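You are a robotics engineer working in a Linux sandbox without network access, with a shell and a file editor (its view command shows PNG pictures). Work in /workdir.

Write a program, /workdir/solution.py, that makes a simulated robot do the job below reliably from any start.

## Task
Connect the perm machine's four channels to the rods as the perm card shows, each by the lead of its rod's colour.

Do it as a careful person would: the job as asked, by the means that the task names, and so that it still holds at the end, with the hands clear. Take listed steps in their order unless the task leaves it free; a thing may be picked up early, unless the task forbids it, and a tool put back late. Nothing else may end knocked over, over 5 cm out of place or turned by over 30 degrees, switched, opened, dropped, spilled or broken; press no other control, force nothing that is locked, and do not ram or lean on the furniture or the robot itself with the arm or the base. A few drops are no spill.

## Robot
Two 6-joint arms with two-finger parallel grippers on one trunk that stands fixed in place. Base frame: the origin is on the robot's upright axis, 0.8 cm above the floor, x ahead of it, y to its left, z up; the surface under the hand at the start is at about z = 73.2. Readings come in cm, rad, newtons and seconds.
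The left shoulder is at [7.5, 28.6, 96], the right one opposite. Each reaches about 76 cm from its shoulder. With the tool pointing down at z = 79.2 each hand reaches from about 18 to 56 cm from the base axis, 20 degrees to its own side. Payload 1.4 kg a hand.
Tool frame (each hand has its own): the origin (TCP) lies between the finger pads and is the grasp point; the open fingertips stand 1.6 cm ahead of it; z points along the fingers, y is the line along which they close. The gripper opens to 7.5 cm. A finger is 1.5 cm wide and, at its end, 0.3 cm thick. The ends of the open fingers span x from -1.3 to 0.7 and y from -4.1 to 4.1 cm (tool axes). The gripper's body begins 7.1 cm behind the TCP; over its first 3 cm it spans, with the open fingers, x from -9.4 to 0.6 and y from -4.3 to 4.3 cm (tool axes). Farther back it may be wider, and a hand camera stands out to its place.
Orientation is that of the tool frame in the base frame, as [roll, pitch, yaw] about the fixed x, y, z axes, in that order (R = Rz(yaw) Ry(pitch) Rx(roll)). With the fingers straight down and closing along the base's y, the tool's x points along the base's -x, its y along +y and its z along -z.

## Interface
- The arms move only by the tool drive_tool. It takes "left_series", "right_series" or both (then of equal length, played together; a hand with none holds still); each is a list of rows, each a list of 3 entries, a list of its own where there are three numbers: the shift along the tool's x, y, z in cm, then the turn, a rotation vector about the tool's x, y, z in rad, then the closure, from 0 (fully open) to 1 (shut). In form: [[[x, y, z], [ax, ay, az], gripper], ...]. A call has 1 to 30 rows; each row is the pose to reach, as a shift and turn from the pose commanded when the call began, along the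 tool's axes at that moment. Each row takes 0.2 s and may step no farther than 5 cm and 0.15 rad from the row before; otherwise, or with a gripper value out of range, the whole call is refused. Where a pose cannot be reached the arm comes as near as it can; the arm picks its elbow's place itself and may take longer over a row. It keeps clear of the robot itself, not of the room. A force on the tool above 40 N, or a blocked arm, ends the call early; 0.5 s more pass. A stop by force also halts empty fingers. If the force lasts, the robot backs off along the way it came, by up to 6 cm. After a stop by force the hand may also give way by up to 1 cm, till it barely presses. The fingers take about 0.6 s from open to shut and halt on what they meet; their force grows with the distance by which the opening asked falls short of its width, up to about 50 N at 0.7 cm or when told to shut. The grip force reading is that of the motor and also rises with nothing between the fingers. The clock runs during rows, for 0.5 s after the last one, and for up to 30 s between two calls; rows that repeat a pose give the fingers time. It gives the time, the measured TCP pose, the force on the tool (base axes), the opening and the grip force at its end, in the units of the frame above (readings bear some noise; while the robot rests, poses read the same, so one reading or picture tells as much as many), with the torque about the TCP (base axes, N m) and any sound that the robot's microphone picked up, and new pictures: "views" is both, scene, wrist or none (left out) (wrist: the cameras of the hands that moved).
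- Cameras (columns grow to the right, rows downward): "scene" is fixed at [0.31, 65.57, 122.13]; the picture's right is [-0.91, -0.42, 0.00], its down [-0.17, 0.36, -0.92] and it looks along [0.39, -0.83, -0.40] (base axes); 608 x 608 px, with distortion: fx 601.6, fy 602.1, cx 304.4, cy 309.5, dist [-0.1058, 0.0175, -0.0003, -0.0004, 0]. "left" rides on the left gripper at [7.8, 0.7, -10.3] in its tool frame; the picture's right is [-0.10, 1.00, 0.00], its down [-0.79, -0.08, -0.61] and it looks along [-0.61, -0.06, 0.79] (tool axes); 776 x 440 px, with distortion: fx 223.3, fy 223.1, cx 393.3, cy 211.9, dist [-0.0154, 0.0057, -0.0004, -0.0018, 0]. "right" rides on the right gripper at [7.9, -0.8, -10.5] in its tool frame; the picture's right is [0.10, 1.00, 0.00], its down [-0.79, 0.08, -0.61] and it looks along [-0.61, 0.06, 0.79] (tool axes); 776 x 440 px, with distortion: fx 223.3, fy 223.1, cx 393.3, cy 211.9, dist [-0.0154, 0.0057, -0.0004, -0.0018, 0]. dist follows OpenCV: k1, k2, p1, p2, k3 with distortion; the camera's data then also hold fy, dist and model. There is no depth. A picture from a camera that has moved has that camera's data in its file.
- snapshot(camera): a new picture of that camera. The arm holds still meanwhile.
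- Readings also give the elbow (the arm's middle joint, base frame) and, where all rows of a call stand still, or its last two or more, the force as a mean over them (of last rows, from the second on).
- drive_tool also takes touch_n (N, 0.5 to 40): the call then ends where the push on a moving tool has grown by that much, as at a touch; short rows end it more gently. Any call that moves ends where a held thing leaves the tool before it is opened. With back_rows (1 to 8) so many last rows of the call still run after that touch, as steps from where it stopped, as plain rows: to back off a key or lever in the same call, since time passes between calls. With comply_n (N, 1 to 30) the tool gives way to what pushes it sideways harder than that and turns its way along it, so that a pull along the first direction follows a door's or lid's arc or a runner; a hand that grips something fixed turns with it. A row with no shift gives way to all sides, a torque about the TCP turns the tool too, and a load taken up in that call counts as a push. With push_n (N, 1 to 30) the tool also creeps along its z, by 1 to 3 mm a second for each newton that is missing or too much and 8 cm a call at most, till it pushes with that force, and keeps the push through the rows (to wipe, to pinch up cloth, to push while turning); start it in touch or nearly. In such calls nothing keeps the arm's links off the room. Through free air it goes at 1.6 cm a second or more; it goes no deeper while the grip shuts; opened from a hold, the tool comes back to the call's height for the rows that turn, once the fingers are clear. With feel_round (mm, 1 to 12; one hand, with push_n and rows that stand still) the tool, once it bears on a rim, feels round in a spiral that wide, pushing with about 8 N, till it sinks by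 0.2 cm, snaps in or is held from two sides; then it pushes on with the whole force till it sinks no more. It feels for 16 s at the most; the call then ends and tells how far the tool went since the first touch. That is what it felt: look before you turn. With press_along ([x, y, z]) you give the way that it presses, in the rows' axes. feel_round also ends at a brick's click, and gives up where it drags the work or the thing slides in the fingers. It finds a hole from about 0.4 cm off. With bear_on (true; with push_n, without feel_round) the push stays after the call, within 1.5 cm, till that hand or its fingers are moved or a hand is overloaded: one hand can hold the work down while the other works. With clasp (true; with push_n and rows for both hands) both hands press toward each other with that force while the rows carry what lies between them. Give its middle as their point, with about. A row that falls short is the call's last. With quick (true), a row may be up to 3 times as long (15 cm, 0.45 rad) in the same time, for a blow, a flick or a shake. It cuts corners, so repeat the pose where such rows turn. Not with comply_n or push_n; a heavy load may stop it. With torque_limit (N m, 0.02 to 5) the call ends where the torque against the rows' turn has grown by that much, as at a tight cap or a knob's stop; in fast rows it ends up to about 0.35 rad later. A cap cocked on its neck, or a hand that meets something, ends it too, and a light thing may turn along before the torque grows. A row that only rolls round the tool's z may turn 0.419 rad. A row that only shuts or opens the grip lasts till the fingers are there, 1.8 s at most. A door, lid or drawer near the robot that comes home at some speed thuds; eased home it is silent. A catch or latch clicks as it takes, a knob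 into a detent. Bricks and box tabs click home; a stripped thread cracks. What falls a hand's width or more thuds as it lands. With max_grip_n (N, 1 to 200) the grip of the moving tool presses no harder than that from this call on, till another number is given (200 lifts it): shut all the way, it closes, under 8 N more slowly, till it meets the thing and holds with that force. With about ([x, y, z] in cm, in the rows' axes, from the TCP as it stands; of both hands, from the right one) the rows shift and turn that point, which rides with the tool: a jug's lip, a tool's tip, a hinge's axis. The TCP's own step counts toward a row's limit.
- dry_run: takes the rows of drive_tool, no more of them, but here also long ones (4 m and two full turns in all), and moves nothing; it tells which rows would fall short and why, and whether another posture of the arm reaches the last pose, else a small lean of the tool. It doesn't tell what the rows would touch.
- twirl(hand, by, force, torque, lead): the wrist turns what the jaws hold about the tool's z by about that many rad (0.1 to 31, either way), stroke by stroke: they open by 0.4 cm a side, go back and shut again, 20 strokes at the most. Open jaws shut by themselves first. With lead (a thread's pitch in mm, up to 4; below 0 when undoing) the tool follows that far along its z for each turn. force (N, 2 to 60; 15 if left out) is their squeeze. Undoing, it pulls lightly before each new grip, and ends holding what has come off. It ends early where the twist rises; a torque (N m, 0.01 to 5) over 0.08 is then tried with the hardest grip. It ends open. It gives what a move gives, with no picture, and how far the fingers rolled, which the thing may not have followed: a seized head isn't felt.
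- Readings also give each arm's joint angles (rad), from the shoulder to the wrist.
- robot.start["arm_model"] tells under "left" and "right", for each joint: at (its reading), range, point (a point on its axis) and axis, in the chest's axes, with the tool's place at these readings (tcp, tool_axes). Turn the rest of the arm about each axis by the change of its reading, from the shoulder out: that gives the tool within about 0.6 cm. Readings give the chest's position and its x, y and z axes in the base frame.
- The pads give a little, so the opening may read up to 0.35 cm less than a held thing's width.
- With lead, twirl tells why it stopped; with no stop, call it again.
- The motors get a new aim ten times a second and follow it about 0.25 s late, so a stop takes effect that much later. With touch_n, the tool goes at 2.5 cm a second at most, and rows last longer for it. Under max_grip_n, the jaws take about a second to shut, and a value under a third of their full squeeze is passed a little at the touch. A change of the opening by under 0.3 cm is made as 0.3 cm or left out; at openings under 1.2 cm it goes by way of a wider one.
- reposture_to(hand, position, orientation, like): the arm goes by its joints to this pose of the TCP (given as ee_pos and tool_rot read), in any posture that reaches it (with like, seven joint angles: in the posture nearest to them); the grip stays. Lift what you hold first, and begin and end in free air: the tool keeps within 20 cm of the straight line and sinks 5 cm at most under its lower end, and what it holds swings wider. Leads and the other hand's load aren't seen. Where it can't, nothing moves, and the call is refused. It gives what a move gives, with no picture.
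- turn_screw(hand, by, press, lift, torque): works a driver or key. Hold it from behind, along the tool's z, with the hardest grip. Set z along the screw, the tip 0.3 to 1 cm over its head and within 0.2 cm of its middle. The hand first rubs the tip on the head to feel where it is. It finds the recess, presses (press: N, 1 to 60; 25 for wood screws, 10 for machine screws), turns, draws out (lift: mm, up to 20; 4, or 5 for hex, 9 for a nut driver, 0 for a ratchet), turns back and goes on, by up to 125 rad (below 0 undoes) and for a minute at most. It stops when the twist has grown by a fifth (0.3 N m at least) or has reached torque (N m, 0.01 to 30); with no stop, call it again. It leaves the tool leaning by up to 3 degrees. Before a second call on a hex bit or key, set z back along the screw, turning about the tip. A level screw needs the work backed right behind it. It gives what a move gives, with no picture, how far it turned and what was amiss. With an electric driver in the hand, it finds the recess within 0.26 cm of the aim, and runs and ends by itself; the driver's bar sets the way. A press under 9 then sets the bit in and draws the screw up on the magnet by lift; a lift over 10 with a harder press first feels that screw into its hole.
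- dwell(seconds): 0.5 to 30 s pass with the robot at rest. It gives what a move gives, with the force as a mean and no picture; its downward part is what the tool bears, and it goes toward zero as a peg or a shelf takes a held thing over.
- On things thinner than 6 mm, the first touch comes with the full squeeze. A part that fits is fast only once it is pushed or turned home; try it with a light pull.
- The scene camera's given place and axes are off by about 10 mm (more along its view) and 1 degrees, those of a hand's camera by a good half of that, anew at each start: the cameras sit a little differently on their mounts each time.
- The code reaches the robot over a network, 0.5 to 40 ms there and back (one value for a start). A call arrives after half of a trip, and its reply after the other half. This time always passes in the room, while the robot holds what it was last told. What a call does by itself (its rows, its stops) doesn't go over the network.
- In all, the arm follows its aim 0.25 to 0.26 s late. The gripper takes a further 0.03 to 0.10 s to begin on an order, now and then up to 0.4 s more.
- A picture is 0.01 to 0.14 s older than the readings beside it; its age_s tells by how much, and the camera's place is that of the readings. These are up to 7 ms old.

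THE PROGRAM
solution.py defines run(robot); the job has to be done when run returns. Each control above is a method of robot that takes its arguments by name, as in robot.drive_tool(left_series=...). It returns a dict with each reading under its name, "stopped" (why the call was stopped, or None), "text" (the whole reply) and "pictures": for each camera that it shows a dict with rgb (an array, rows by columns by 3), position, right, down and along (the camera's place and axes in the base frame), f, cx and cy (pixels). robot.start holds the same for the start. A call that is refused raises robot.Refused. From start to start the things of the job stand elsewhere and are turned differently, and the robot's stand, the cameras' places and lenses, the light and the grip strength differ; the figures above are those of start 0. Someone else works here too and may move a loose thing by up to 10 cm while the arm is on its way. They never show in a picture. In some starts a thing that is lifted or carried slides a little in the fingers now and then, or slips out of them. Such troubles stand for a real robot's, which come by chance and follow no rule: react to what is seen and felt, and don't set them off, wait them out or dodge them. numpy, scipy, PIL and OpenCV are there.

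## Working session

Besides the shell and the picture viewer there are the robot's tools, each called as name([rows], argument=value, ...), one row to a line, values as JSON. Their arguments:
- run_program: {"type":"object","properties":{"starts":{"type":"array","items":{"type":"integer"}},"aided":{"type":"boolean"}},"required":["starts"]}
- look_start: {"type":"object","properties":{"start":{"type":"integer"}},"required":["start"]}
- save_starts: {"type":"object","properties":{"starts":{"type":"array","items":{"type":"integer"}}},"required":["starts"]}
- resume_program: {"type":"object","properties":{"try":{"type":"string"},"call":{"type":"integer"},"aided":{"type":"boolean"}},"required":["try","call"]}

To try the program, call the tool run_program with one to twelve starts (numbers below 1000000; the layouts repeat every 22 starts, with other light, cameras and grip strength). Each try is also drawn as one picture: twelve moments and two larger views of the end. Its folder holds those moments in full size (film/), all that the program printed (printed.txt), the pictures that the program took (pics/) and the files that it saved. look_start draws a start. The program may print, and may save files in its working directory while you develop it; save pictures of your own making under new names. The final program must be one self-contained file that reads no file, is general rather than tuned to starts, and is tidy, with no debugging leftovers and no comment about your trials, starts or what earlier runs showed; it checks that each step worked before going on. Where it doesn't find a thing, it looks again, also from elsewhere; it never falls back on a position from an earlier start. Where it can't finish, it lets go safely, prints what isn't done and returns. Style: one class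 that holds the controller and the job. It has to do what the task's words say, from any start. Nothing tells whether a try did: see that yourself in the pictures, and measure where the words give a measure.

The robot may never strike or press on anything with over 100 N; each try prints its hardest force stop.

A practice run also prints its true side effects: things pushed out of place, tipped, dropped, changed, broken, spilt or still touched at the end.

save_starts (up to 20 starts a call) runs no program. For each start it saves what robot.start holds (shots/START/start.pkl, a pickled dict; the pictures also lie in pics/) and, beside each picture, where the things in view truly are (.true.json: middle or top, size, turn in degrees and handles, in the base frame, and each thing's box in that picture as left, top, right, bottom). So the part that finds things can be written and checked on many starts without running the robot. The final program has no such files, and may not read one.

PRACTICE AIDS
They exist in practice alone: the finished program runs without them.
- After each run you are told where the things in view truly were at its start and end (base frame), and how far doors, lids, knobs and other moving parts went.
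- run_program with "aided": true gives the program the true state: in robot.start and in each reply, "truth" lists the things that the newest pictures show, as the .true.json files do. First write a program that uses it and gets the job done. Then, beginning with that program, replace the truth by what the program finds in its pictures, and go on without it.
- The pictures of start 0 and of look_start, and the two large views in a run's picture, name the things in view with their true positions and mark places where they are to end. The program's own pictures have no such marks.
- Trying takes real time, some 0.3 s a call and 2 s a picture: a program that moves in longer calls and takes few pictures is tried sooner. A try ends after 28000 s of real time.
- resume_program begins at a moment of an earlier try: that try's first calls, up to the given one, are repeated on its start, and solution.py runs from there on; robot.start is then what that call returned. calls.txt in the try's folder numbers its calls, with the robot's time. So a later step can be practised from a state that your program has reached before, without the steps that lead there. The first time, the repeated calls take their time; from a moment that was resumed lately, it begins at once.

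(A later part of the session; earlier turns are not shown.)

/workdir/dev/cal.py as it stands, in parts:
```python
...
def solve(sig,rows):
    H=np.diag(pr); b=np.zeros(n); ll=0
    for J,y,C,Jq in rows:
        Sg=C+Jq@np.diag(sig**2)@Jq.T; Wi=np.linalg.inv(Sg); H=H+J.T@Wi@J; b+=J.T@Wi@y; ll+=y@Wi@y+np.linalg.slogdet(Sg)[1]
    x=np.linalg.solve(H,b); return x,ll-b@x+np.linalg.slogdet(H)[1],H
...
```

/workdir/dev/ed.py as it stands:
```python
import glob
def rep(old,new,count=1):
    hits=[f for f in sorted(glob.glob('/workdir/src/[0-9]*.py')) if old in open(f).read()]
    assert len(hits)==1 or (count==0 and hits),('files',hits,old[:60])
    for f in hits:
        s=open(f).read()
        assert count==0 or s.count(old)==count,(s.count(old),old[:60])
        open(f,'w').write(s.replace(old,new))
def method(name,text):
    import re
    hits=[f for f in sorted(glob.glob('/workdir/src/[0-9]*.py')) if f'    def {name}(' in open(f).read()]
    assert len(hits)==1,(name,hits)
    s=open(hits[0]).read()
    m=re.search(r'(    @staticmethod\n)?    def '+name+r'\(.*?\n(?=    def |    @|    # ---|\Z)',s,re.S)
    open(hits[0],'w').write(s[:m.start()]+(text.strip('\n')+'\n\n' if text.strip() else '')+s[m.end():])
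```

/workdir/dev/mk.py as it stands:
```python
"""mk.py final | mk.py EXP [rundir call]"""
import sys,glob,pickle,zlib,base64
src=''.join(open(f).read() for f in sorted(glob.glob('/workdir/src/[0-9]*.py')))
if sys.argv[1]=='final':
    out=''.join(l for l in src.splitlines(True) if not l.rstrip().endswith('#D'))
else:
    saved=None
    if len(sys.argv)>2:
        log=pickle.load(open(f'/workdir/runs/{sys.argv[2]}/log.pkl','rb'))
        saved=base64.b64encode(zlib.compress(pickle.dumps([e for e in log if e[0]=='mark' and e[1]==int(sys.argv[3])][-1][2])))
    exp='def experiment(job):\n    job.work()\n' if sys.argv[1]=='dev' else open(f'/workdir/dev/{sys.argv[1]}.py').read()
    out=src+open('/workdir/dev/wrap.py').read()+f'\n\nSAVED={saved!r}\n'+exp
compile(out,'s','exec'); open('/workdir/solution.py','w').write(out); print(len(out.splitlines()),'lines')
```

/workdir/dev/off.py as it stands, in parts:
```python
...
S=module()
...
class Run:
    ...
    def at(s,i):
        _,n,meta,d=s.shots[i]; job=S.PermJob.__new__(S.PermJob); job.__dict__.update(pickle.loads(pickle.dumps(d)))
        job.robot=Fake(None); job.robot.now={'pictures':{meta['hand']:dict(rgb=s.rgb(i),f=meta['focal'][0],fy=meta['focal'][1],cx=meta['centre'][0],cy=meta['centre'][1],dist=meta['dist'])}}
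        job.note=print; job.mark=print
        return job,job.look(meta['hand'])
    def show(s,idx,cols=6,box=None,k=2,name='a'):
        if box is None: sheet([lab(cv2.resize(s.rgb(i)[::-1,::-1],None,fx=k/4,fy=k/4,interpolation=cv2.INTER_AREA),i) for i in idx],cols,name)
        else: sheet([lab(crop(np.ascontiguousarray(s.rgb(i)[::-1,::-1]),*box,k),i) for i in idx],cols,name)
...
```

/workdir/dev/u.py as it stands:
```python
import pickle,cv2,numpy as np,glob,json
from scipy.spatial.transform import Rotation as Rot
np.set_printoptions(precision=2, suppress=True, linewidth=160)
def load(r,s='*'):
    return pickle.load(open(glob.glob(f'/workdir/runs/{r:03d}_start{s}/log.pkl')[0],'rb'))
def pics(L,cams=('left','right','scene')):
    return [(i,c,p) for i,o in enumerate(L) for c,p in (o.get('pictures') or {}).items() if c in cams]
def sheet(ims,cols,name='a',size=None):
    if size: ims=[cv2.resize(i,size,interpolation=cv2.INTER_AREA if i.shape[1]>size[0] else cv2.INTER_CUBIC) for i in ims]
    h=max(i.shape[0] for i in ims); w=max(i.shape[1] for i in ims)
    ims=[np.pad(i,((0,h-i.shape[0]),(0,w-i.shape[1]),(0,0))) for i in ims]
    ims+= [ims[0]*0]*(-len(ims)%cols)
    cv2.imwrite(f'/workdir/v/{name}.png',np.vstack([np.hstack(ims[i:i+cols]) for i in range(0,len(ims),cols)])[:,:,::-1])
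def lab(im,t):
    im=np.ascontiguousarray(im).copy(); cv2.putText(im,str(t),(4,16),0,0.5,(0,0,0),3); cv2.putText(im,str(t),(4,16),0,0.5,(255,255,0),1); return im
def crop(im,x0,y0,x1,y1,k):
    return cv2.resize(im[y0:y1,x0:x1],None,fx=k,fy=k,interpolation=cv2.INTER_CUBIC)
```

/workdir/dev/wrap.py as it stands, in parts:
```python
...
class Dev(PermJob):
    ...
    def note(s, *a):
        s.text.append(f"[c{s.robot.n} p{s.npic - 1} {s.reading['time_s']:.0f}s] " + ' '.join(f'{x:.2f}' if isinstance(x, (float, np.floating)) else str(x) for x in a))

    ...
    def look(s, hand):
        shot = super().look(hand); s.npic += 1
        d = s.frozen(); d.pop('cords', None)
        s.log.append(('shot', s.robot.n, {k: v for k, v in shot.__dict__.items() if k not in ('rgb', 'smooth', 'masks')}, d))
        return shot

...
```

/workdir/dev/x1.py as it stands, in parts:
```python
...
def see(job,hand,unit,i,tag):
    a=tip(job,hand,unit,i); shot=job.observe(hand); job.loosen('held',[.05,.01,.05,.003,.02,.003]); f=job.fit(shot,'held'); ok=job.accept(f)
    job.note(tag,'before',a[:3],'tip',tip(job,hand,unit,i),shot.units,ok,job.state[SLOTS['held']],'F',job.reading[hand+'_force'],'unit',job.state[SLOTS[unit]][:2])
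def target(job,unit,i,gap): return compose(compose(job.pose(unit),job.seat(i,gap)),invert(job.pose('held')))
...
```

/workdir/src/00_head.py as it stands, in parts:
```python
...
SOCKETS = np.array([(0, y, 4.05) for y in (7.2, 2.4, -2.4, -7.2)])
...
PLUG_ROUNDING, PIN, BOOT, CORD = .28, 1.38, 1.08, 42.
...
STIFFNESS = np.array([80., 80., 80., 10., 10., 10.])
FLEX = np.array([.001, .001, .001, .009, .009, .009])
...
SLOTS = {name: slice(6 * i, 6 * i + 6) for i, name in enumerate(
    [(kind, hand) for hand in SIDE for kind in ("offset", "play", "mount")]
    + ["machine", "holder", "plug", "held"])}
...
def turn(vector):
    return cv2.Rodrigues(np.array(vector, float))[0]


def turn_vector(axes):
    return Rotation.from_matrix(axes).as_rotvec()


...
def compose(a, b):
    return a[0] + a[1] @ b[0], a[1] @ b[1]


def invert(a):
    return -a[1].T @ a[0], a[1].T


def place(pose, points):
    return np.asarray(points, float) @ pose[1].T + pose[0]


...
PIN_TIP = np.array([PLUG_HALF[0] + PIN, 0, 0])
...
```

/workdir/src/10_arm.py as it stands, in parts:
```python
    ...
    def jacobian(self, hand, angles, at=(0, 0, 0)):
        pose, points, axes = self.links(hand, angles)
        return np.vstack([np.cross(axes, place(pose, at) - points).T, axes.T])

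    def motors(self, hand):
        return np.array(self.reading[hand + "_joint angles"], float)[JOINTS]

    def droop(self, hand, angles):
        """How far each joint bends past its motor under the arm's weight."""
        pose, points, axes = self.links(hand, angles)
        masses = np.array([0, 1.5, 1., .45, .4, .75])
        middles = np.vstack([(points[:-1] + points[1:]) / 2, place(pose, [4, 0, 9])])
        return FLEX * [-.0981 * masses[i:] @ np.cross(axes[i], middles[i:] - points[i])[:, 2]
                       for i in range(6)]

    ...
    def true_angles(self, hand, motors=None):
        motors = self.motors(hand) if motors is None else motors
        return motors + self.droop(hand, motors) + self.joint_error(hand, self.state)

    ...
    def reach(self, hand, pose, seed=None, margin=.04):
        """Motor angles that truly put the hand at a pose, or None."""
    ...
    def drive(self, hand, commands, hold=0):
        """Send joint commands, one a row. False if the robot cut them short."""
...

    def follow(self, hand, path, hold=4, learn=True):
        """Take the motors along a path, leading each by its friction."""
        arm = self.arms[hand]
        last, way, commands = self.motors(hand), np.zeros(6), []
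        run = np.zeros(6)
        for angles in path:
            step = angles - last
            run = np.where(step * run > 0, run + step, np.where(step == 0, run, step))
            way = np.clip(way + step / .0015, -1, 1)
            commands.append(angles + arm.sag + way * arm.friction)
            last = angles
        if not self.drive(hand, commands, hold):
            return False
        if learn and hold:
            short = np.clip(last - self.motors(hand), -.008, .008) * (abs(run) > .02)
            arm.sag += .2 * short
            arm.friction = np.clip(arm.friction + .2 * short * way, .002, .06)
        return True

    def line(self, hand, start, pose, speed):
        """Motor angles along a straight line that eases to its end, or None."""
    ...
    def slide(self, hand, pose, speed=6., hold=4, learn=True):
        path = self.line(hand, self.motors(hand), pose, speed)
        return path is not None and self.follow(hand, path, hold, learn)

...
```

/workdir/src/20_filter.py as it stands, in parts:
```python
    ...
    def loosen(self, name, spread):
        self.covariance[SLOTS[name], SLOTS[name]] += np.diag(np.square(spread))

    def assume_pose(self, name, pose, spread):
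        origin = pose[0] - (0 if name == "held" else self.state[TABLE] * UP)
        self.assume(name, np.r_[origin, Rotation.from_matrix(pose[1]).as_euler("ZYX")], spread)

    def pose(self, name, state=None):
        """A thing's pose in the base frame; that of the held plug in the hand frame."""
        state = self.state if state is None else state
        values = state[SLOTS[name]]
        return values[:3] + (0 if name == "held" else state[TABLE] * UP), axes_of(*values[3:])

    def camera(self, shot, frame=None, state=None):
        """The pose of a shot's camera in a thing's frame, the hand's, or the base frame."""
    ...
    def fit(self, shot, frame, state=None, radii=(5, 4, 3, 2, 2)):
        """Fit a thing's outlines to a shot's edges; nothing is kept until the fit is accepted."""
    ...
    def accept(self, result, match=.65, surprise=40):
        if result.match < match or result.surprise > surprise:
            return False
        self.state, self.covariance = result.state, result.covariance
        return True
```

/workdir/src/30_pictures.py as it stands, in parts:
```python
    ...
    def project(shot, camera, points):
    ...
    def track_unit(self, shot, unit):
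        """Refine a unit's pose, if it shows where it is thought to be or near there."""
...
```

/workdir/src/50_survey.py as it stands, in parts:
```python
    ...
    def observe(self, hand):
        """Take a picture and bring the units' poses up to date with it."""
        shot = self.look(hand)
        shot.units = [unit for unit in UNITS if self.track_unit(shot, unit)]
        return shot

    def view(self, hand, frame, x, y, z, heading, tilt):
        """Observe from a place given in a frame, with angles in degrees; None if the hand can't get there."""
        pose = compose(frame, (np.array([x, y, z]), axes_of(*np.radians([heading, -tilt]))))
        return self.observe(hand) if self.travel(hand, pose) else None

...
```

resume_program(try="007_start0", call=80, aided=true)

```text
start 0: the program ran to its end; ended at 196 s after 48 calls; force stops 0; side effects: perm red lead b is still touched; picture: runs/009_start0/film.png
truly, at the start (base frame, cm): red lead middle [31.9, -18.0, 73.5]; red plug middle [28.3, 5.0, 73.9], turned -171.0 degrees; red plug middle [35.2, -41.0, 73.9], turned -171.0 degrees; blue lead middle [33.8, -3.5, 73.5]; blue plug middle [30.8, 19.6, 73.9], turned -173.0 degrees; blue plug middle [36.6, -26.6, 73.9], turned -173.0 degrees; yellow lead middle [45.5, -21.0, 73.5]; yellow plug middle [38.6, 1.2, 73.9], turned -163.0 degrees; yellow plug middle [52.3, -43.3, 73.9], turned -163.0 degrees; green lead middle [40.8, -8.8, 73.5]; green plug middle [37.8, 14.3, 73.9], turned -173.0 degrees; green plug middle [43.4, -32.0, 73.9], turned -173.0 degrees; perm machine middle [52.7, 3.3, 79.0], turned -81.0 degrees; perm rod holder middle [54.0, -22.1, 76.6], turned -85.0 degrees
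truly, at the end (base frame, cm): red lead middle [28.6, -4.4, 74.0]; red plug middle [28.1, 9.0, 73.9], turned 126.0 degrees; red plug middle [47.0, -5.3, 77.4], turned -81.0 degrees; blue lead middle [33.8, -3.5, 73.5]; blue plug middle [30.8, 19.6, 73.9], turned -173.0 degrees; blue plug middle [36.6, -26.6, 73.9], turned -173.0 degrees; yellow lead middle [45.5, -21.0, 73.5]; yellow plug middle [38.6, 1.2, 73.9], turned -163.0 degrees; yellow plug middle [52.3, -43.3, 73.9], turned -163.0 degrees; green lead middle [38.0, -4.6, 74.6]; green plug middle [38.0, 14.9, 73.9], turned -156.0 degrees; green plug middle [46.7, -14.7, 77.6], turned -86.0 degrees; perm machine middle [53.0, 3.2, 79.0], turned -79.0 degrees; perm rod holder middle [54.7, -21.7, 76.6], turned -90.0 degrees; perm card middle [87.0, -22.2, 86.5], turned -85.0 degrees
```

```bash
cd /workdir/dev && cut -c1-200 ../runs/009_start0/notes.txt; python -c "
from off import *
r=Run(9); idx=[i for i,s in enumerate(r.shots) if s[2]['hand']=='left']; r.show(idx,3,(430,150,730,380),2)
for m in r.moves: print(m[1],[t['centre'] for t in m[2].get('truth',[]) if t['name'] in ('red plug','perm machine') and t['centre'][0]>35])"
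```

```text
[c80 p-1 143s] MARK start
[c84 p1 151s] 2 before [-2.16  0.05 -0.09] tip [-2.16  0.2  -0.04  0.04  0.26  0.44] ['machine'] True [-0.04  0.01 -1.68 -0.    0.78  0.  ] F [-4.2, -2.3, 1.9] unit [46.85  2.2 ]
[c87 p3 153s] 0.40 before [-0.49 -0.03 -0.01] tip [-0.52  0.05  0.06  0.14  0.11  0.13] ['machine'] True [-0.05  0.01 -1.66 -0.01  0.78  0.  ] F [-4.2, -3.3, 1.6] unit [46.84  2.2 ]
[c90 p5 156s] in before [ 0.04 -0.04 -0.02] tip [ 0.03  0.04 -0.01 -0.74  1.12  0.37] ['machine'] True [-0.05  0.01 -1.68 -0.    0.79  0.  ] F [-8.8, -3.6, 5.2] unit [46.83  2.2 ]
[c93 p7 159s] F6 before [0.4  0.04 0.17] tip [ 0.26  0.04  0.04 -0.74  0.71  0.45] ['machine'] True [-0.04  0.02 -1.67  0.    0.79 -0.  ] F [-7.8, -1.4, 0.5] unit [46.83  2.21]
[c95 p8 161s] F9 before [ 0.43 -0.    0.08] tip [ 0.35  0.05  0.05 -0.71  0.34  0.47] ['machine'] True [-0.04  0.02 -1.68  0.    0.78 -0.  ] F [-10.9, -3.4, -0.2] unit [46.82  2.21]
[c97 p9 163s] F12 before [ 0.76 -0.01  0.23] tip [ 0.59  0.04  0.05 -0.57 -0.15  0.28] ['machine'] True [-0.06  0.02 -1.66  0.    0.78 -0.  ] F [-10.7, -3.4, -2.1] unit [46.82  2.22]
[c100 p11 166s] F16 before [ 0.8  -0.    0.13] tip [ 0.68  0.05  0.03 -0.59 -0.19  0.26] ['machine'] True [-0.05  0.02 -1.68  0.    0.79 -0.01] F [-13.3, -2.1, -3.9] unit [46.81  2.22]
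[c102 p12 168s] F20 before [ 1.41 -0.38  0.17] tip [ 1.11  0.09 -0.01 -0.01 -1.27 -0.19] ['machine'] True [-0.05  0.03 -1.67  0.    0.78 -0.01] F [-14.4, -4.0, -5.1] unit [46.83  2.26]
[c105 p14 171s] F25 before [1.24 0.12 0.11] tip [ 1.1   0.11 -0.01 -0.17 -1.27 -0.27] ['machine'] True [-0.06  0.03 -1.66  0.    0.79 -0.01] F [-19.0, -3.7, -6.6] unit [46.83  2.28]
[c106 p14 173s] STOP stopped in row 6 (right hand): the arm was blocked; the commanded pose is now the measured one []
[c107 p15 173s] F30 before [1.07 0.15 0.05] tip [ 1.07  0.08  0.01 -0.36 -1.19 -0.1 ] ['machine'] True [-0.06  0.04 -1.66  0.01  0.79 -0.01] F [-0.8, 2.7, -1.4] unit [46.85  2.31]
[c108 p15 176s] STOP stopped in row 10 (right hand): the arm was blocked; the commanded pose is now the measured one []
[c109 p16 176s] F34 before [1.23 0.16 0.04] tip [ 1.23  0.07  0.02  0.06 -1.58 -0.2 ] ['machine'] True [-0.07  0.04 -1.64  0.01  0.79 -0.01] F [5.1, 3.7, -6.0] unit [46.86  2.32]
[c112 p18 178s] F0 before [ 1.1   0.18 -0.08] tip [ 1.2   0.07  0.01 -0.45 -0.41 -0.3 ] ['machine'] True [-0.08  0.04 -1.64  0.01  0.79 -0.01] F [1.4, -1.0, -5.5] unit [46.86  2.33]
[c114 p19 181s] F-3 before [ 1.12  0.08 -0.05] tip [ 1.17  0.07  0.02 -0.56 -0.48 -0.31] ['machine'] True [-0.08  0.04 -1.63  0.01  0.79 -0.01] F [4.6, -0.1, -2.9] unit [46.87  2.34]
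[c116 p20 183s] F-5 before [ 1.08  0.06 -0.11] tip [ 1.14  0.07  0.01 -0.6  -0.22 -0.4 ] ['machine'] True [-0.09  0.04 -1.63  0.01  0.79 -0.01] F [4.8, -0.3, -3.0] unit [46.87  2.34]
[c118 p21 185s] F-7 before [ 0.98  0.08 -0.12] tip [ 1.11  0.06  0.01 -0.69  0.02 -0.49] ['machine'] True [-0.09  0.04 -1.62  0.01  0.79 -0.01] F [7.2, -0.5, -2.6] unit [46.88  2.35]
[c120 p22 187s] F-9 before [ 0.96  0.08 -0.11] tip [ 1.09  0.06  0.   -0.8   0.32 -0.38] ['machine'] True [-0.1   0.04 -1.62  0.02  0.8  -0.01] F [8.2, -0.3, -1.6] unit [46.89  2.35]
[c122 p23 190s] F-11 before [ 1.05  0.04 -0.03] tip [ 1.08  0.07  0.01 -0.88  0.35 -0.47] ['machine'] True [-0.1   0.04 -1.62  0.02  0.8  -0.01] F [10.3, 0.6, -2.1] unit [46.89  2.36]
[c124 p24 192s] F-13 before [ 0.94  0.11 -0.1 ] tip [ 1.07  0.06 -0.01 -0.88  0.71 -0.52] ['machine'] True [-0.1   0.04 -1.62  0.02  0.8  -0.01] F [12.1, 1.4, -2.0] unit [46.89  2.36]
[c126 p25 194s] F-15 before [ 0.99  0.06 -0.06] tip [ 1.04  0.06  0.01 -0.94  0.65 -0.61] ['machine'] True [-0.1   0.04 -1.61  0.02  0.8  -0.01] F [13.8, 1.7, -1.2] unit [46.9   2.37]
[c128 p26 196s] F-18 before [ 0.59 -0.17 -0.38] tip [ 0.59 -0.17 -0.37 -1.4   1.47 -0.58] [] True [-0.1   0.04 -1.61  0.02  0.8  -0.01] F [15.2, 1.4, -1.2] unit [46.9   2.37]
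81 [[41.5, -6.0, 77.3], [52.7, 3.3, 79.0]]
83 [[43.4, -5.4, 77.3], [52.7, 3.3, 79.0]]
86 [[45.0, -5.3, 77.4], [52.7, 3.3, 79.0]]
89 [[45.6, -5.2, 77.4], [52.7, 3.3, 79.0]]
92 [[45.8, -5.2, 77.4], [52.7, 3.3, 79.0]]
94 [[45.9, -5.2, 77.4], [52.7, 3.3, 79.0]]
96 [[46.1, -5.2, 77.4], [52.7, 3.3, 79.0]]
99 [[46.2, -5.1, 77.4], [52.7, 3.3, 79.0]]
101 [[46.8, -5.3, 77.4], [53.0, 3.2, 79.0]]
104 [[46.8, -5.3, 77.4], [53.0, 3.2, 79.0]]
106 [[46.8, -5.3, 77.4], [53.0, 3.2, 79.0]]
108 [[47.0, -5.3, 77.3], [53.0, 3.2, 79.0]]
111 [[47.0, -5.3, 77.4], [53.0, 3.2, 79.0]]
113 [[47.0, -5.3, 77.4], [53.0, 3.2, 79.0]]
115 [[47.0, -5.3, 77.4], [53.0, 3.2, 79.0]]
117 [[47.0, -5.3, 77.4], [53.0, 3.2, 79.0]]
119 [[47.0, -5.3, 77.4], [53.0, 3.2, 79.0]]
121 [[47.0, -5.3, 77.4], [53.0, 3.2, 79.0]]
123 [[47.0, -5.3, 77.4], [53.0, 3.2, 79.0]]
125 [[47.0, -5.3, 77.4], [53.0, 3.2, 79.0]]
127 [[47.0, -5.3, 77.4], [53.0, 3.2, 79.0]]
```

View /workdir/v/a.png

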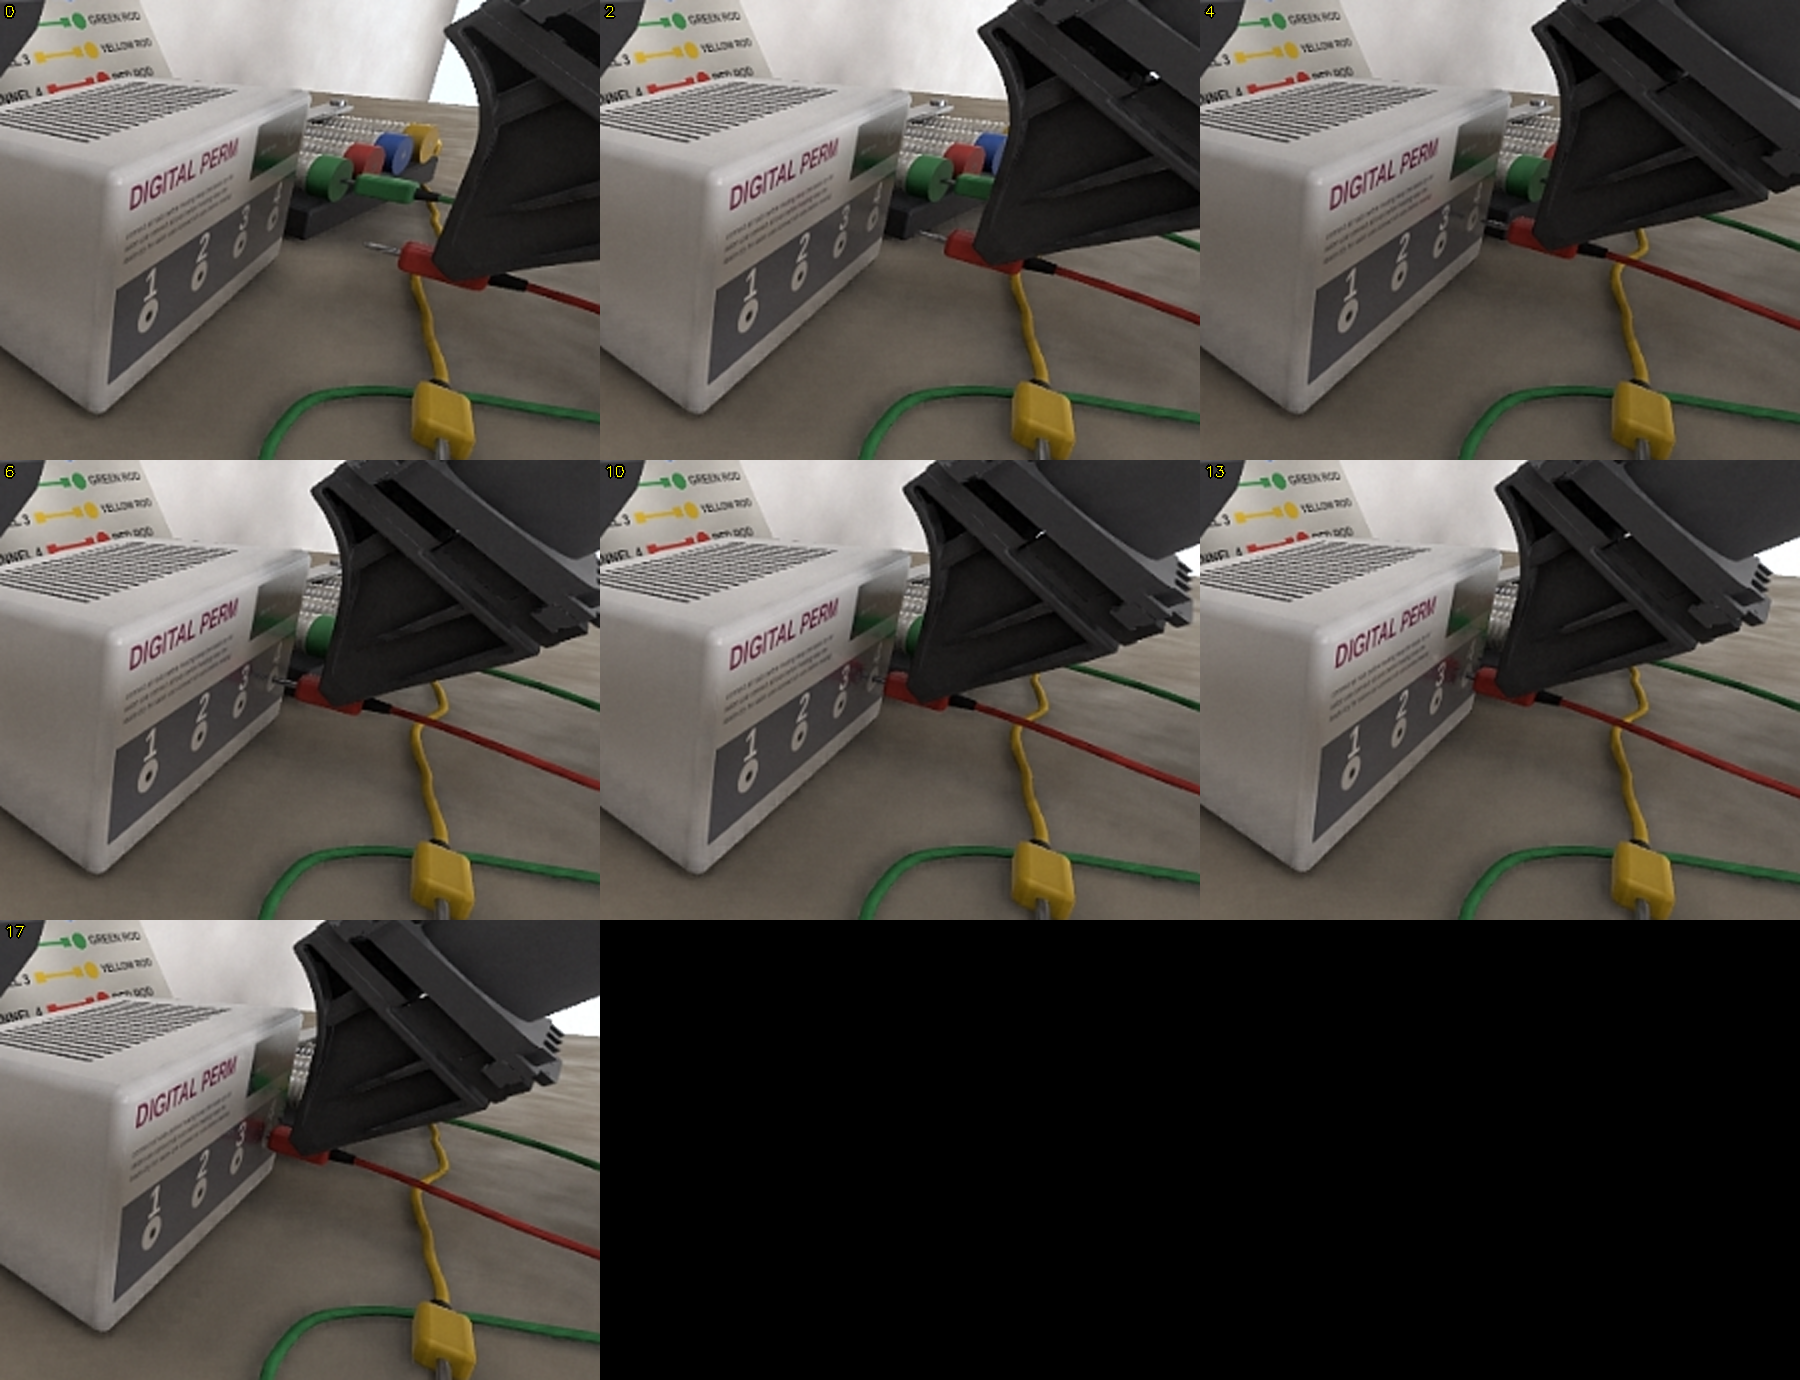

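```bash
cd /workdir/dev && cat > t12.py <<'E'
from off import *
import sys
def tip(job,shot,unit,i):
    cam=job.camera(shot,unit); P=S.compose(cam,S.invert(job.camera(shot,'held')))
    return np.r_[S.place(P,S.PIN_TIP)-S.SOCKETS[i],np.degrees(S.turn_vector(P[1]))]
r=Run(9); ims=[]; prev=None
for i in range(len(r.shots)):
    job,shot=r.at(i)
    if prev is not None: job.state=prev.copy()
    job.loosen('machine',[.5,.5,.3,.03,.02,.02]); ok=job.track_unit(shot,'machine')
    if shot.hand=='right':
        job.loosen('held',[.05,.02,.05,.01,.02,.003]); job.accept(job.fit(shot,'held'))
        q=job.motors('right'); J=job.jacobian('right',job.true_angles('right'),S.place(job.pose('held'),S.PIN_TIP)); J[:3]/=100
        e=job.arms['right'].command-q
        print(i,ok,tip(job,shot,'machine',3),job.state[S.SLOTS['held']][:3],q*1000,(e*1000).round(),np.linalg.solve(J.T,e*S.STIFFNESS))
    elif i>5:
        X,Z=np.meshgrid(np.arange(1,-5,-1/80),np.arange(1.5,-1.5,-1/80))
        uv=job.project(shot,job.camera(shot,'machine'),np.stack([X,0*X,Z],-1)+S.SOCKETS[3]).astype(np.float32)
        im=np.clip(cv2.remap(shot.rgb,uv[...,0],uv[...,1],cv2.INTER_CUBIC)*2,0,255).astype(np.uint8)
        for x in range(6): cv2.line(im,(80+40*x,200),(80+40*x,240),(255,255,255))
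        ims.append(lab(im,i))
    prev=job.state
sheet(ims,2)
E
python t12.py
```

```text
1 True [-2.16  0.2  -0.02 -0.02  0.73  0.26] [-0.04  0.01 -1.69] [ 665.  538. 2171. -265. 1881.  384.] [ -6.  18. -17.   6.  -7.  -8.] [ 8.6   5.31 -3.77 -0.99  1.36 -0.47]
3 True [-0.53  0.04  0.07  0.06  0.5  -0.01] [-0.05  0.01 -1.67] [ 642.  571. 2110. -248. 1869.  370.] [ -6.  20. -21.  14.  -7. -11.] [10.51  6.68 -3.86 -1.31  1.82 -0.62]
5 True [ 0.03  0.04 -0.01 -0.87  1.35  0.34] [-0.04  0.01 -1.69] [ 635.  586. 2068. -206. 1866.  360.] [-11.  30. -22. -17. -12. -11.] [12.88  6.66 -7.04 -1.08  1.58 -0.46]
7 True [ 0.26  0.03  0.05 -0.92  0.99  0.54] [-0.03  0.02 -1.69] [ 632.  588. 2066. -220. 1866.  361.] [ -20.    1.  -40. -135.   33.   -2.] [12.71  4.46 -3.48 -0.52  0.76 -0.27]
8 True [ 0.35  0.03  0.06 -0.91  0.75  0.61] [-0.03  0.02 -1.7 ] [ 630.  590. 2066. -227. 1866.  363.] [ -24.   -7.  -54. -186.   50.   -4.] [15.21  5.15 -2.83 -0.61  0.82 -0.31]
9 True [ 0.59  0.04  0.04 -0.73  0.46  0.39] [-0.05  0.02 -1.68] [ 627.  593. 2066. -244. 1868.  363.] [ -28.  -17.  -67. -227.   65.   -4.] [17.54  6.08 -1.64 -0.77  1.02 -0.42]
11 True [ 0.66  0.04  0.03 -0.8   0.03  0.39] [-0.05  0.03 -1.7 ] [ 625.  595. 2065. -250. 1868.  365.] [ -35.  -27.  -85. -299.   88.   -6.] [20.7   6.68 -1.09 -0.81  0.98 -0.43]
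12 True [ 0.76  0.05  0.05 -0.56 -0.64 -1.61] [-0.05  0.03 -1.68] [ 614.  604. 2065. -278. 1868.  367.] [ -33.  -44. -103. -349.  111.   -8.] [22.26  8.48  1.73 -1.21  1.19 -0.73]
14 True [ 0.75  0.06  0.05 -0.78 -0.98 -1.48] [-0.06  0.03 -1.68] [ 614.  604. 2063. -279. 1869.  367.] [ -44.  -55. -123. -445.  139.   -8.] [26.58  8.84  1.61 -1.11  1.   -0.67]
15 True [ 0.81  0.08  0.05 -1.02 -0.52 -1.16] [-0.06  0.04 -1.68] [ 614.  602. 2068. -281. 1864.  358.] [0. 0. 0. 0. 0. 0.] [-0.  0. -0.  0.  0. -0.]
16 True [ 1.01  0.07  0.06 -0.63 -0.87 -1.01] [-0.07  0.04 -1.66] [ 613.  606. 2075. -300. 1859.  358.] [0. 0. 0. 0. 0. 0.] [-0.  0. -0.  0.  0. -0.]
18 True [ 1.    0.08  0.06 -1.16 -0.07 -0.96] [-0.07  0.04 -1.65] [ 618.  607. 2053. -251. 1855.  360.] [ 7. -5. -0. 13.  9. -1.] [-1.64  0.99  1.73 -0.33  0.07 -0.26]
19 True [ 0.99  0.08  0.06 -1.23 -0.03 -0.83] [-0.08  0.04 -1.65] [ 620.  607. 2054. -250. 1855.  358.] [12.  1. 12. 70. -8.  1.] [-4.07  0.4   1.79 -0.31  0.19 -0.26]
20 True [ 0.99  0.09  0.05 -1.26  0.24 -0.8 ] [-0.08  0.04 -1.65] [ 620.  609. 2053. -246. 1854.  358.] [ 16.   3.  22. 105. -19.   1.] [-6.73 -0.49  2.16 -0.21  0.05 -0.19]
21 True [ 0.98  0.09  0.05 -1.3   0.45 -0.84] [-0.08  0.04 -1.64] [ 620.  609. 2051. -237. 1852.  360.] [ 21.   7.  34. 135. -29.  -0.] [-9.44 -1.53  1.84 -0.04 -0.29 -0.08]
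22 True [ 0.97  0.09  0.04 -1.39  0.67 -0.75] [-0.09  0.04 -1.63] [ 620.  609. 2051. -232. 1850.  358.] [ 25.  11.  43. 169. -38.   2.] [-11.53  -1.91   1.72   0.    -0.39  -0.09]
23 True [ 0.97  0.1   0.04 -1.4   0.55 -0.7 ] [-0.09  0.04 -1.63] [ 620.  609. 2049. -229. 1850.  360.] [ 30.  16.  54. 205. -50.  -0.] [-14.13  -2.86   1.6    0.13  -0.6   -0.  ]
24 True [ 0.97  0.09  0.03 -1.4   0.85 -0.74] [-0.09  0.05 -1.63] [ 620.  609. 2049. -225. 1848.  360.] [ 34.  20.  63. 240. -59.  -0.] [-16.18  -3.25   1.51   0.15  -0.7    0.  ]
25 True [ 0.96  0.09  0.04 -1.4   0.83 -0.74] [-0.09  0.04 -1.62] [ 621.  609. 2049. -223. 1848.  360.] [ 37.  24.  72. 277. -71.  -0.] [-18.05  -3.82   1.48   0.2   -0.71   0.03]
26 True [ 0.95  0.09  0.03 -1.36  0.98 -0.83] [-0.1   0.04 -1.62] [ 621.  609. 2054. -216. 1848.  360.] [ 44.  30.  80. 328. -88.  -0.] [-19.59  -3.17   1.5    0.01  -0.49  -0.07]
```

View /workdir/v/a.png

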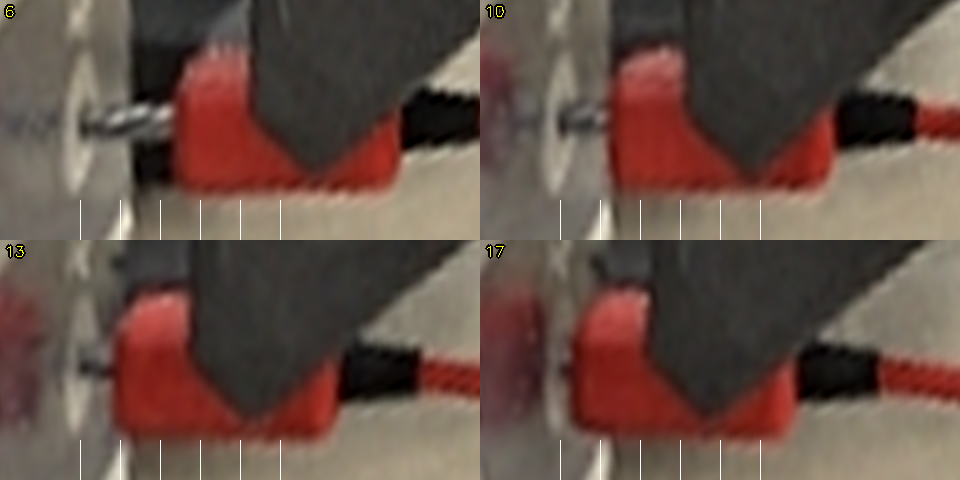

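```bash
cd /workdir/dev && cat > t13.py <<'E'
from off import *
from scipy.optimize import least_squares
D=[]
for rn in (7,9):
    r=Run(rn); job,_=r.at(3)
    for _,n,rd,c in r.moves:
        if 'right_mean force' not in rd or rd['stopped']: continue
        q=np.array(rd['right_joint angles'])[S.JOINTS]; J=job.jacobian('right',q); J[:3]/=100
        if D and abs(D[-1][3]-c['right'][0]).max()<1e-9: continue
        D.append((J,c['right'][0]-q,-np.r_[rd['right_mean force'],rd['right_moment']],c['right'][0],job.droop('right',q)/S.FLEX,rn,n))
sg=np.array([.3,.3,.3,.02,.02,.02])
def pred(x,d):
    J,e,W,_,g=d[:5]; tau=x[:6]*e+x[8:14]*g+x[14:20]
    return np.linalg.solve(J@J.T+np.diag([x[6]**2]*3+[x[7]**2]*3),J@tau)
def res(x): return np.r_[np.concatenate([(pred(x,d)-d[2])/sg for d in D]),x[8:14]/.1,x[14:20]/.2]
r=least_squares(res,np.r_[S.STIFFNESS,.05,.05,np.zeros(12)],loss='soft_l1')
np.set_printoptions(precision=3); print(len(D),r.x,r.fun[:-12].reshape(-1,6).std(0))
np.set_printoptions(precision=2)
for d in D[-20:]: print(d[5:],pred(r.x,d),d[2],'tau',d[0].T@d[2],d[1]*S.STIFFNESS)
E
python t13.py
```

```text
63 [  78.73    77.879   89.393    1.634    8.809  -29.037    0.119 7842.014   -0.      -0.195   -0.054    0.035    0.041    0.       0.113    0.859   -0.116
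   -0.393   -0.039    0.046] [3.833 2.402 5.572 3.306 9.897 4.716]
(7, 105) [-3.27 -2.04  5.13  0.   -0.   -0.  ] [-4.18 -2.72  1.75 -0.02  0.05  0.05] tau [-0.21  0.07  1.44  0.97  0.07 -0.07] [-0.42 -1.49  0.97  0.13 -0.08 -0.08]
(9, 81) [ 3.82  2.8  -2.56 -0.    0.   -0.  ] [ 3.82  2.48 -2.13  0.08 -0.06  0.07] tau [ 0.02 -0.07 -1.38 -0.79 -0.14  0.07] [-0.05  1.28 -1.22 -0.22 -0.06 -0.03]
(9, 83) [ 4.75  2.35 -2.73  0.    0.   -0.  ] [ 4.14  2.53 -1.36  0.03  0.05  0.03] tau [-0.05 -0.28 -1.55 -0.82 -0.11  0.08] [-0.5   1.42 -1.36  0.06 -0.07 -0.08]
(9, 86) [ 5.58  2.84 -3.16  0.    0.   -0.  ] [ 4.67  2.64 -1.83 -0.06  0.05  0.07] tau [-0.06 -0.08 -1.53 -0.8  -0.08 -0.01] [-0.48  1.62 -1.67  0.14 -0.07 -0.11]
(9, 89) [ 7.17  2.89 -5.05  0.    0.   -0.  ] [ 8.56  3.87 -5.24 -0.1   0.17  0.07] tau [-0.51  0.84 -1.94 -1.09 -0.07  0.  ] [-0.9   2.42 -1.74 -0.17 -0.12 -0.11]
(9, 92) [ 8.27  1.86 -0.25 -0.    0.   -0.  ] [ 8.67  2.16 -0.65  0.14 -0.14  0.03] tau [-1.24 -1.37 -3.28 -1.83  0.31  0.08] [-1.59  0.08 -3.22 -1.35  0.33 -0.02]
(9, 94) [10.15  2.15  0.66 -0.    0.   -0.  ] [10.5   3.06  0.34  0.06 -0.3  -0.02] tau [-1.38 -2.24 -4.44 -2.45  0.5   0.07] [-1.96 -0.58 -4.31 -1.86  0.5  -0.04]
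(9, 96) [11.86  2.49  1.76 -0.    0.   -0.  ] [11.29  2.82  2.33  0.08 -0.38 -0.02] tau [-1.66 -3.27 -5.29 -2.86  0.66  0.06] [-2.25 -1.33 -5.4  -2.27  0.65 -0.04]
(9, 99) [14.36  2.75  2.87 -0.    0.   -0.  ] [13.7   2.55  3.59  0.13 -0.41  0.01] tau [-2.32 -4.2  -6.43 -3.44  0.87  0.05] [-2.79 -2.16 -6.77 -2.99  0.88 -0.06]
(9, 101) [15.6   3.62  5.2  -0.    0.   -0.  ] [14.84  4.17  5.32  0.05 -0.57 -0.11] tau [-2.02 -5.42 -7.78 -4.13  0.93  0.13] [-2.61 -3.55 -8.21 -3.49  1.11 -0.08]
(9, 104) [19.08  3.74  6.12 -0.    0.   -0.  ] [18.67  3.63  6.09  0.15 -0.61 -0.04] tau [-3.1  -6.34 -9.2  -4.89  1.22  0.1 ] [-3.5  -4.39 -9.86 -4.45  1.39 -0.08]
(9, 111) [-1.59  0.53  3.2  -0.   -0.   -0.  ] [-1.1   1.83  4.74 -0.   -0.18 -0.2 ] tau [ 0.8  -2.29 -1.61 -0.79 -0.03  0.21] [ 0.59 -0.43 -0.01  0.13  0.09 -0.01]
(9, 113) [-3.52  0.2   2.65  0.   -0.    0.  ] [-5.33 -0.3   3.86  0.03 -0.15 -0.16] tau [ 1.02 -1.06  0.5   0.29 -0.13  0.15] [ 0.96  0.07  0.99  0.7  -0.08  0.01]
(9, 115) [-5.39 -0.13  2.77  0.   -0.    0.  ] [-5.47  0.53  3.47 -0.04 -0.06 -0.17] tau [ 1.38 -0.83  0.59  0.38 -0.26  0.16] [ 1.31  0.25  1.8   1.05 -0.19  0.01]
(9, 117) [-7.18 -0.43  2.53  0.   -0.    0.  ] [-6.71  0.33  3.29 -0.01 -0.06 -0.17] tau [ 1.6  -0.56  1.08  0.63 -0.35  0.18] [ 1.66  0.58  2.68  1.35 -0.29 -0.  ]
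(9, 119) [-8.66 -0.56  2.21  0.   -0.    0.  ] [-8.04  0.03  2.38 -0.01 -0.03 -0.14] tau [ 1.83  0.1   1.87  1.04 -0.47  0.16] [ 2.01  0.92  3.41  1.69 -0.38  0.02]
(9, 121) [-10.48  -0.86   1.97   0.    -0.     0.  ] [-10.31  -0.45   1.81   0.01   0.07  -0.2 ] tau [ 2.13  0.8   2.95  1.62 -0.61  0.22] [ 2.37  1.25  4.29  2.05 -0.5  -0.  ]
(9, 123) [-11.96  -0.97   1.64   0.    -0.     0.  ] [-12.09  -0.5    1.58  -0.03   0.11  -0.24] tau [ 2.51  1.23  3.66  2.01 -0.72  0.24] [ 2.72  1.59  5.02  2.4  -0.59 -0.  ]
(9, 125) [-13.36  -1.21   1.3    0.    -0.     0.  ] [-13.97  -1.21   1.22  -0.08   0.15  -0.16] tau [ 2.77  1.81  4.6   2.53 -0.82  0.14] [ 2.99  1.92  5.74  2.77 -0.71 -0.  ]
(9, 127) [-14.78  -0.82   0.58   0.    -0.     0.  ] [-16.    -0.82   0.66  -0.1    0.2   -0.19] tau [ 3.36  2.4   5.42  2.97 -1.05  0.19] [ 3.52  2.43  6.43  3.28 -0.88 -0.  ]
```

```bash
cd /workdir/dev && python - <<'E'
from ed import *
rep("def follow(self, hand, path, hold=4, learn=True):","def follow(self, hand, path, hold=4, learn=True, bias=0.):")
rep("        if not self.drive(hand, commands, hold):","        if not self.drive(hand, np.array(commands) + bias, hold):")
s=open('x1.py').read(); s=s[:s.index('def experiment')]
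open('x3.py','w').write(s+'''
def gauge(job,hand,unit,i,tag):
    shot=job.look(hand)
    job.assume_pose(unit,compose(job.camera(shot),invert(job.last)),[.6,.3,.3,.04,.04,.03]); ok=job.track_unit(shot,unit)
    job.last=job.camera(shot,unit)
    job.loosen('held',[.05,.02,.05,.01,.02,.003]); ok2=job.accept(job.fit(shot,'held'))
    job.note(tag,ok,ok2,tip(job,hand,unit,i),job.state[SLOTS['held']][:3],np.degrees(job.state[SLOTS['held']][3:]),'F',job.reading[hand+'_force'],'unit',job.state[SLOTS[unit]][:3],np.degrees(job.state[SLOTS[unit]][3:]))
def push(job,hand,unit,i,F0,F,rock,n=12):
    d=tip(job,hand,unit,i)[0]
    seat=compose(job.pose(unit),job.seat(i,PIN-d-.1*np.sign(F))); q=job.motors(hand); path=[]
    for k in range(1,n+1):
        a=2*np.pi*k/6; r=np.radians(rock)*min(1,(n-k)/3)
        R=turn([0,r*np.cos(a),r*np.sin(a)]); c=PIN_TIP-[d/2,0,0]
        q=job.reach(hand,compose(compose(seat,(c-R@c,R)),invert(job.pose('held'))),q,0); path.append(q)
    J=job.jacobian(hand,job.true_angles(hand),place(job.pose('held'),PIN_TIP))[:3]/100
    per=J.T@job.pose(unit)[1][:,0]*(1/STIFFNESS+FLEX/2)
    job.follow(hand,path,2,False,np.outer(np.interp(range(1,n+1),[0,4],[F0,F]),per))
def experiment(job):
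    hand,unit,i='right','machine',3
    job.at_work={'left'}
    job.view('left',job.pose(unit),3,17,13,-30,35)
    for gap in (2,.4):
        job.slide(hand,target(job,unit,i,PIN+gap),3); see(job,hand,unit,i,gap)
    job.slide(hand,target(job,unit,i,PIN-.6),1.5,learn=False); job.last=job.camera(job.observe(hand),unit)
    F0=0
    for F,rock in ((4,0),(4,1.5),(8,1.5),(8,2.5),(12,1.5),(12,2.5),(16,1.5),(16,2.5),(20,2),(23,2),(23,3),(0,0),(-4,1.5),(-8,1.5),(-12,1.5),(-16,1.5),(-20,1.5)):
        push(job,hand,unit,i,F0,F,rock); F0=F; gauge(job,hand,unit,i,f'F{F} r{rock}')
        if F==0: job.observe('left')
        if tip(job,hand,unit,i)[0]<-.3: break
''')
E
python mk.py x3 007_start0 80
```

```text
922 lines
```

resume_program(try="007_start0", call=80, aided=true)

```text
start 0: the program ran to its end; ended at 217 s after 43 calls; force stops 0; side effects: perm red lead b is still touched; picture: runs/010_start0/film.png
truly, at the start (base frame, cm): red lead middle [31.9, -18.0, 73.5]; red plug middle [28.3, 5.0, 73.9], turned -171.0 degrees; red plug middle [35.2, -41.0, 73.9], turned -171.0 degrees; blue lead middle [33.8, -3.5, 73.5]; blue plug middle [30.8, 19.6, 73.9], turned -173.0 degrees; blue plug middle [36.6, -26.6, 73.9], turned -173.0 degrees; yellow lead middle [45.5, -21.0, 73.5]; yellow plug middle [38.6, 1.2, 73.9], turned -163.0 degrees; yellow plug middle [52.3, -43.3, 73.9], turned -163.0 degrees; green lead middle [40.8, -8.8, 73.5]; green plug middle [37.8, 14.3, 73.9], turned -173.0 degrees; green plug middle [43.4, -32.0, 73.9], turned -173.0 degrees; perm machine middle [52.7, 3.3, 79.0], turned -81.0 degrees; perm rod holder middle [54.0, -22.1, 76.6], turned -85.0 degrees
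truly, at the end (base frame, cm): red lead middle [23.4, -4.8, 72.1]; red plug middle [28.1, 9.0, 73.9], turned 122.0 degrees; red plug middle [39.4, -7.9, 74.0], turned -76.0 degrees; blue lead middle [33.8, -3.5, 73.5]; blue plug middle [30.8, 19.6, 73.9], turned -173.0 degrees; blue plug middle [36.6, -26.6, 73.9], turned -173.0 degrees; yellow lead middle [45.7, -20.9, 73.5]; yellow plug middle [38.5, 1.2, 73.9], turned -161.0 degrees; green lead middle [38.0, -4.5, 74.3]; green plug middle [38.1, 14.9, 73.9], turned -156.0 degrees; green plug middle [46.6, -14.7, 77.5], turned -86.0 degrees; perm machine middle [53.0, 3.2, 79.0], turned -79.0 degrees; perm rod holder middle [54.7, -21.7, 76.6], turned -90.0 degrees
```

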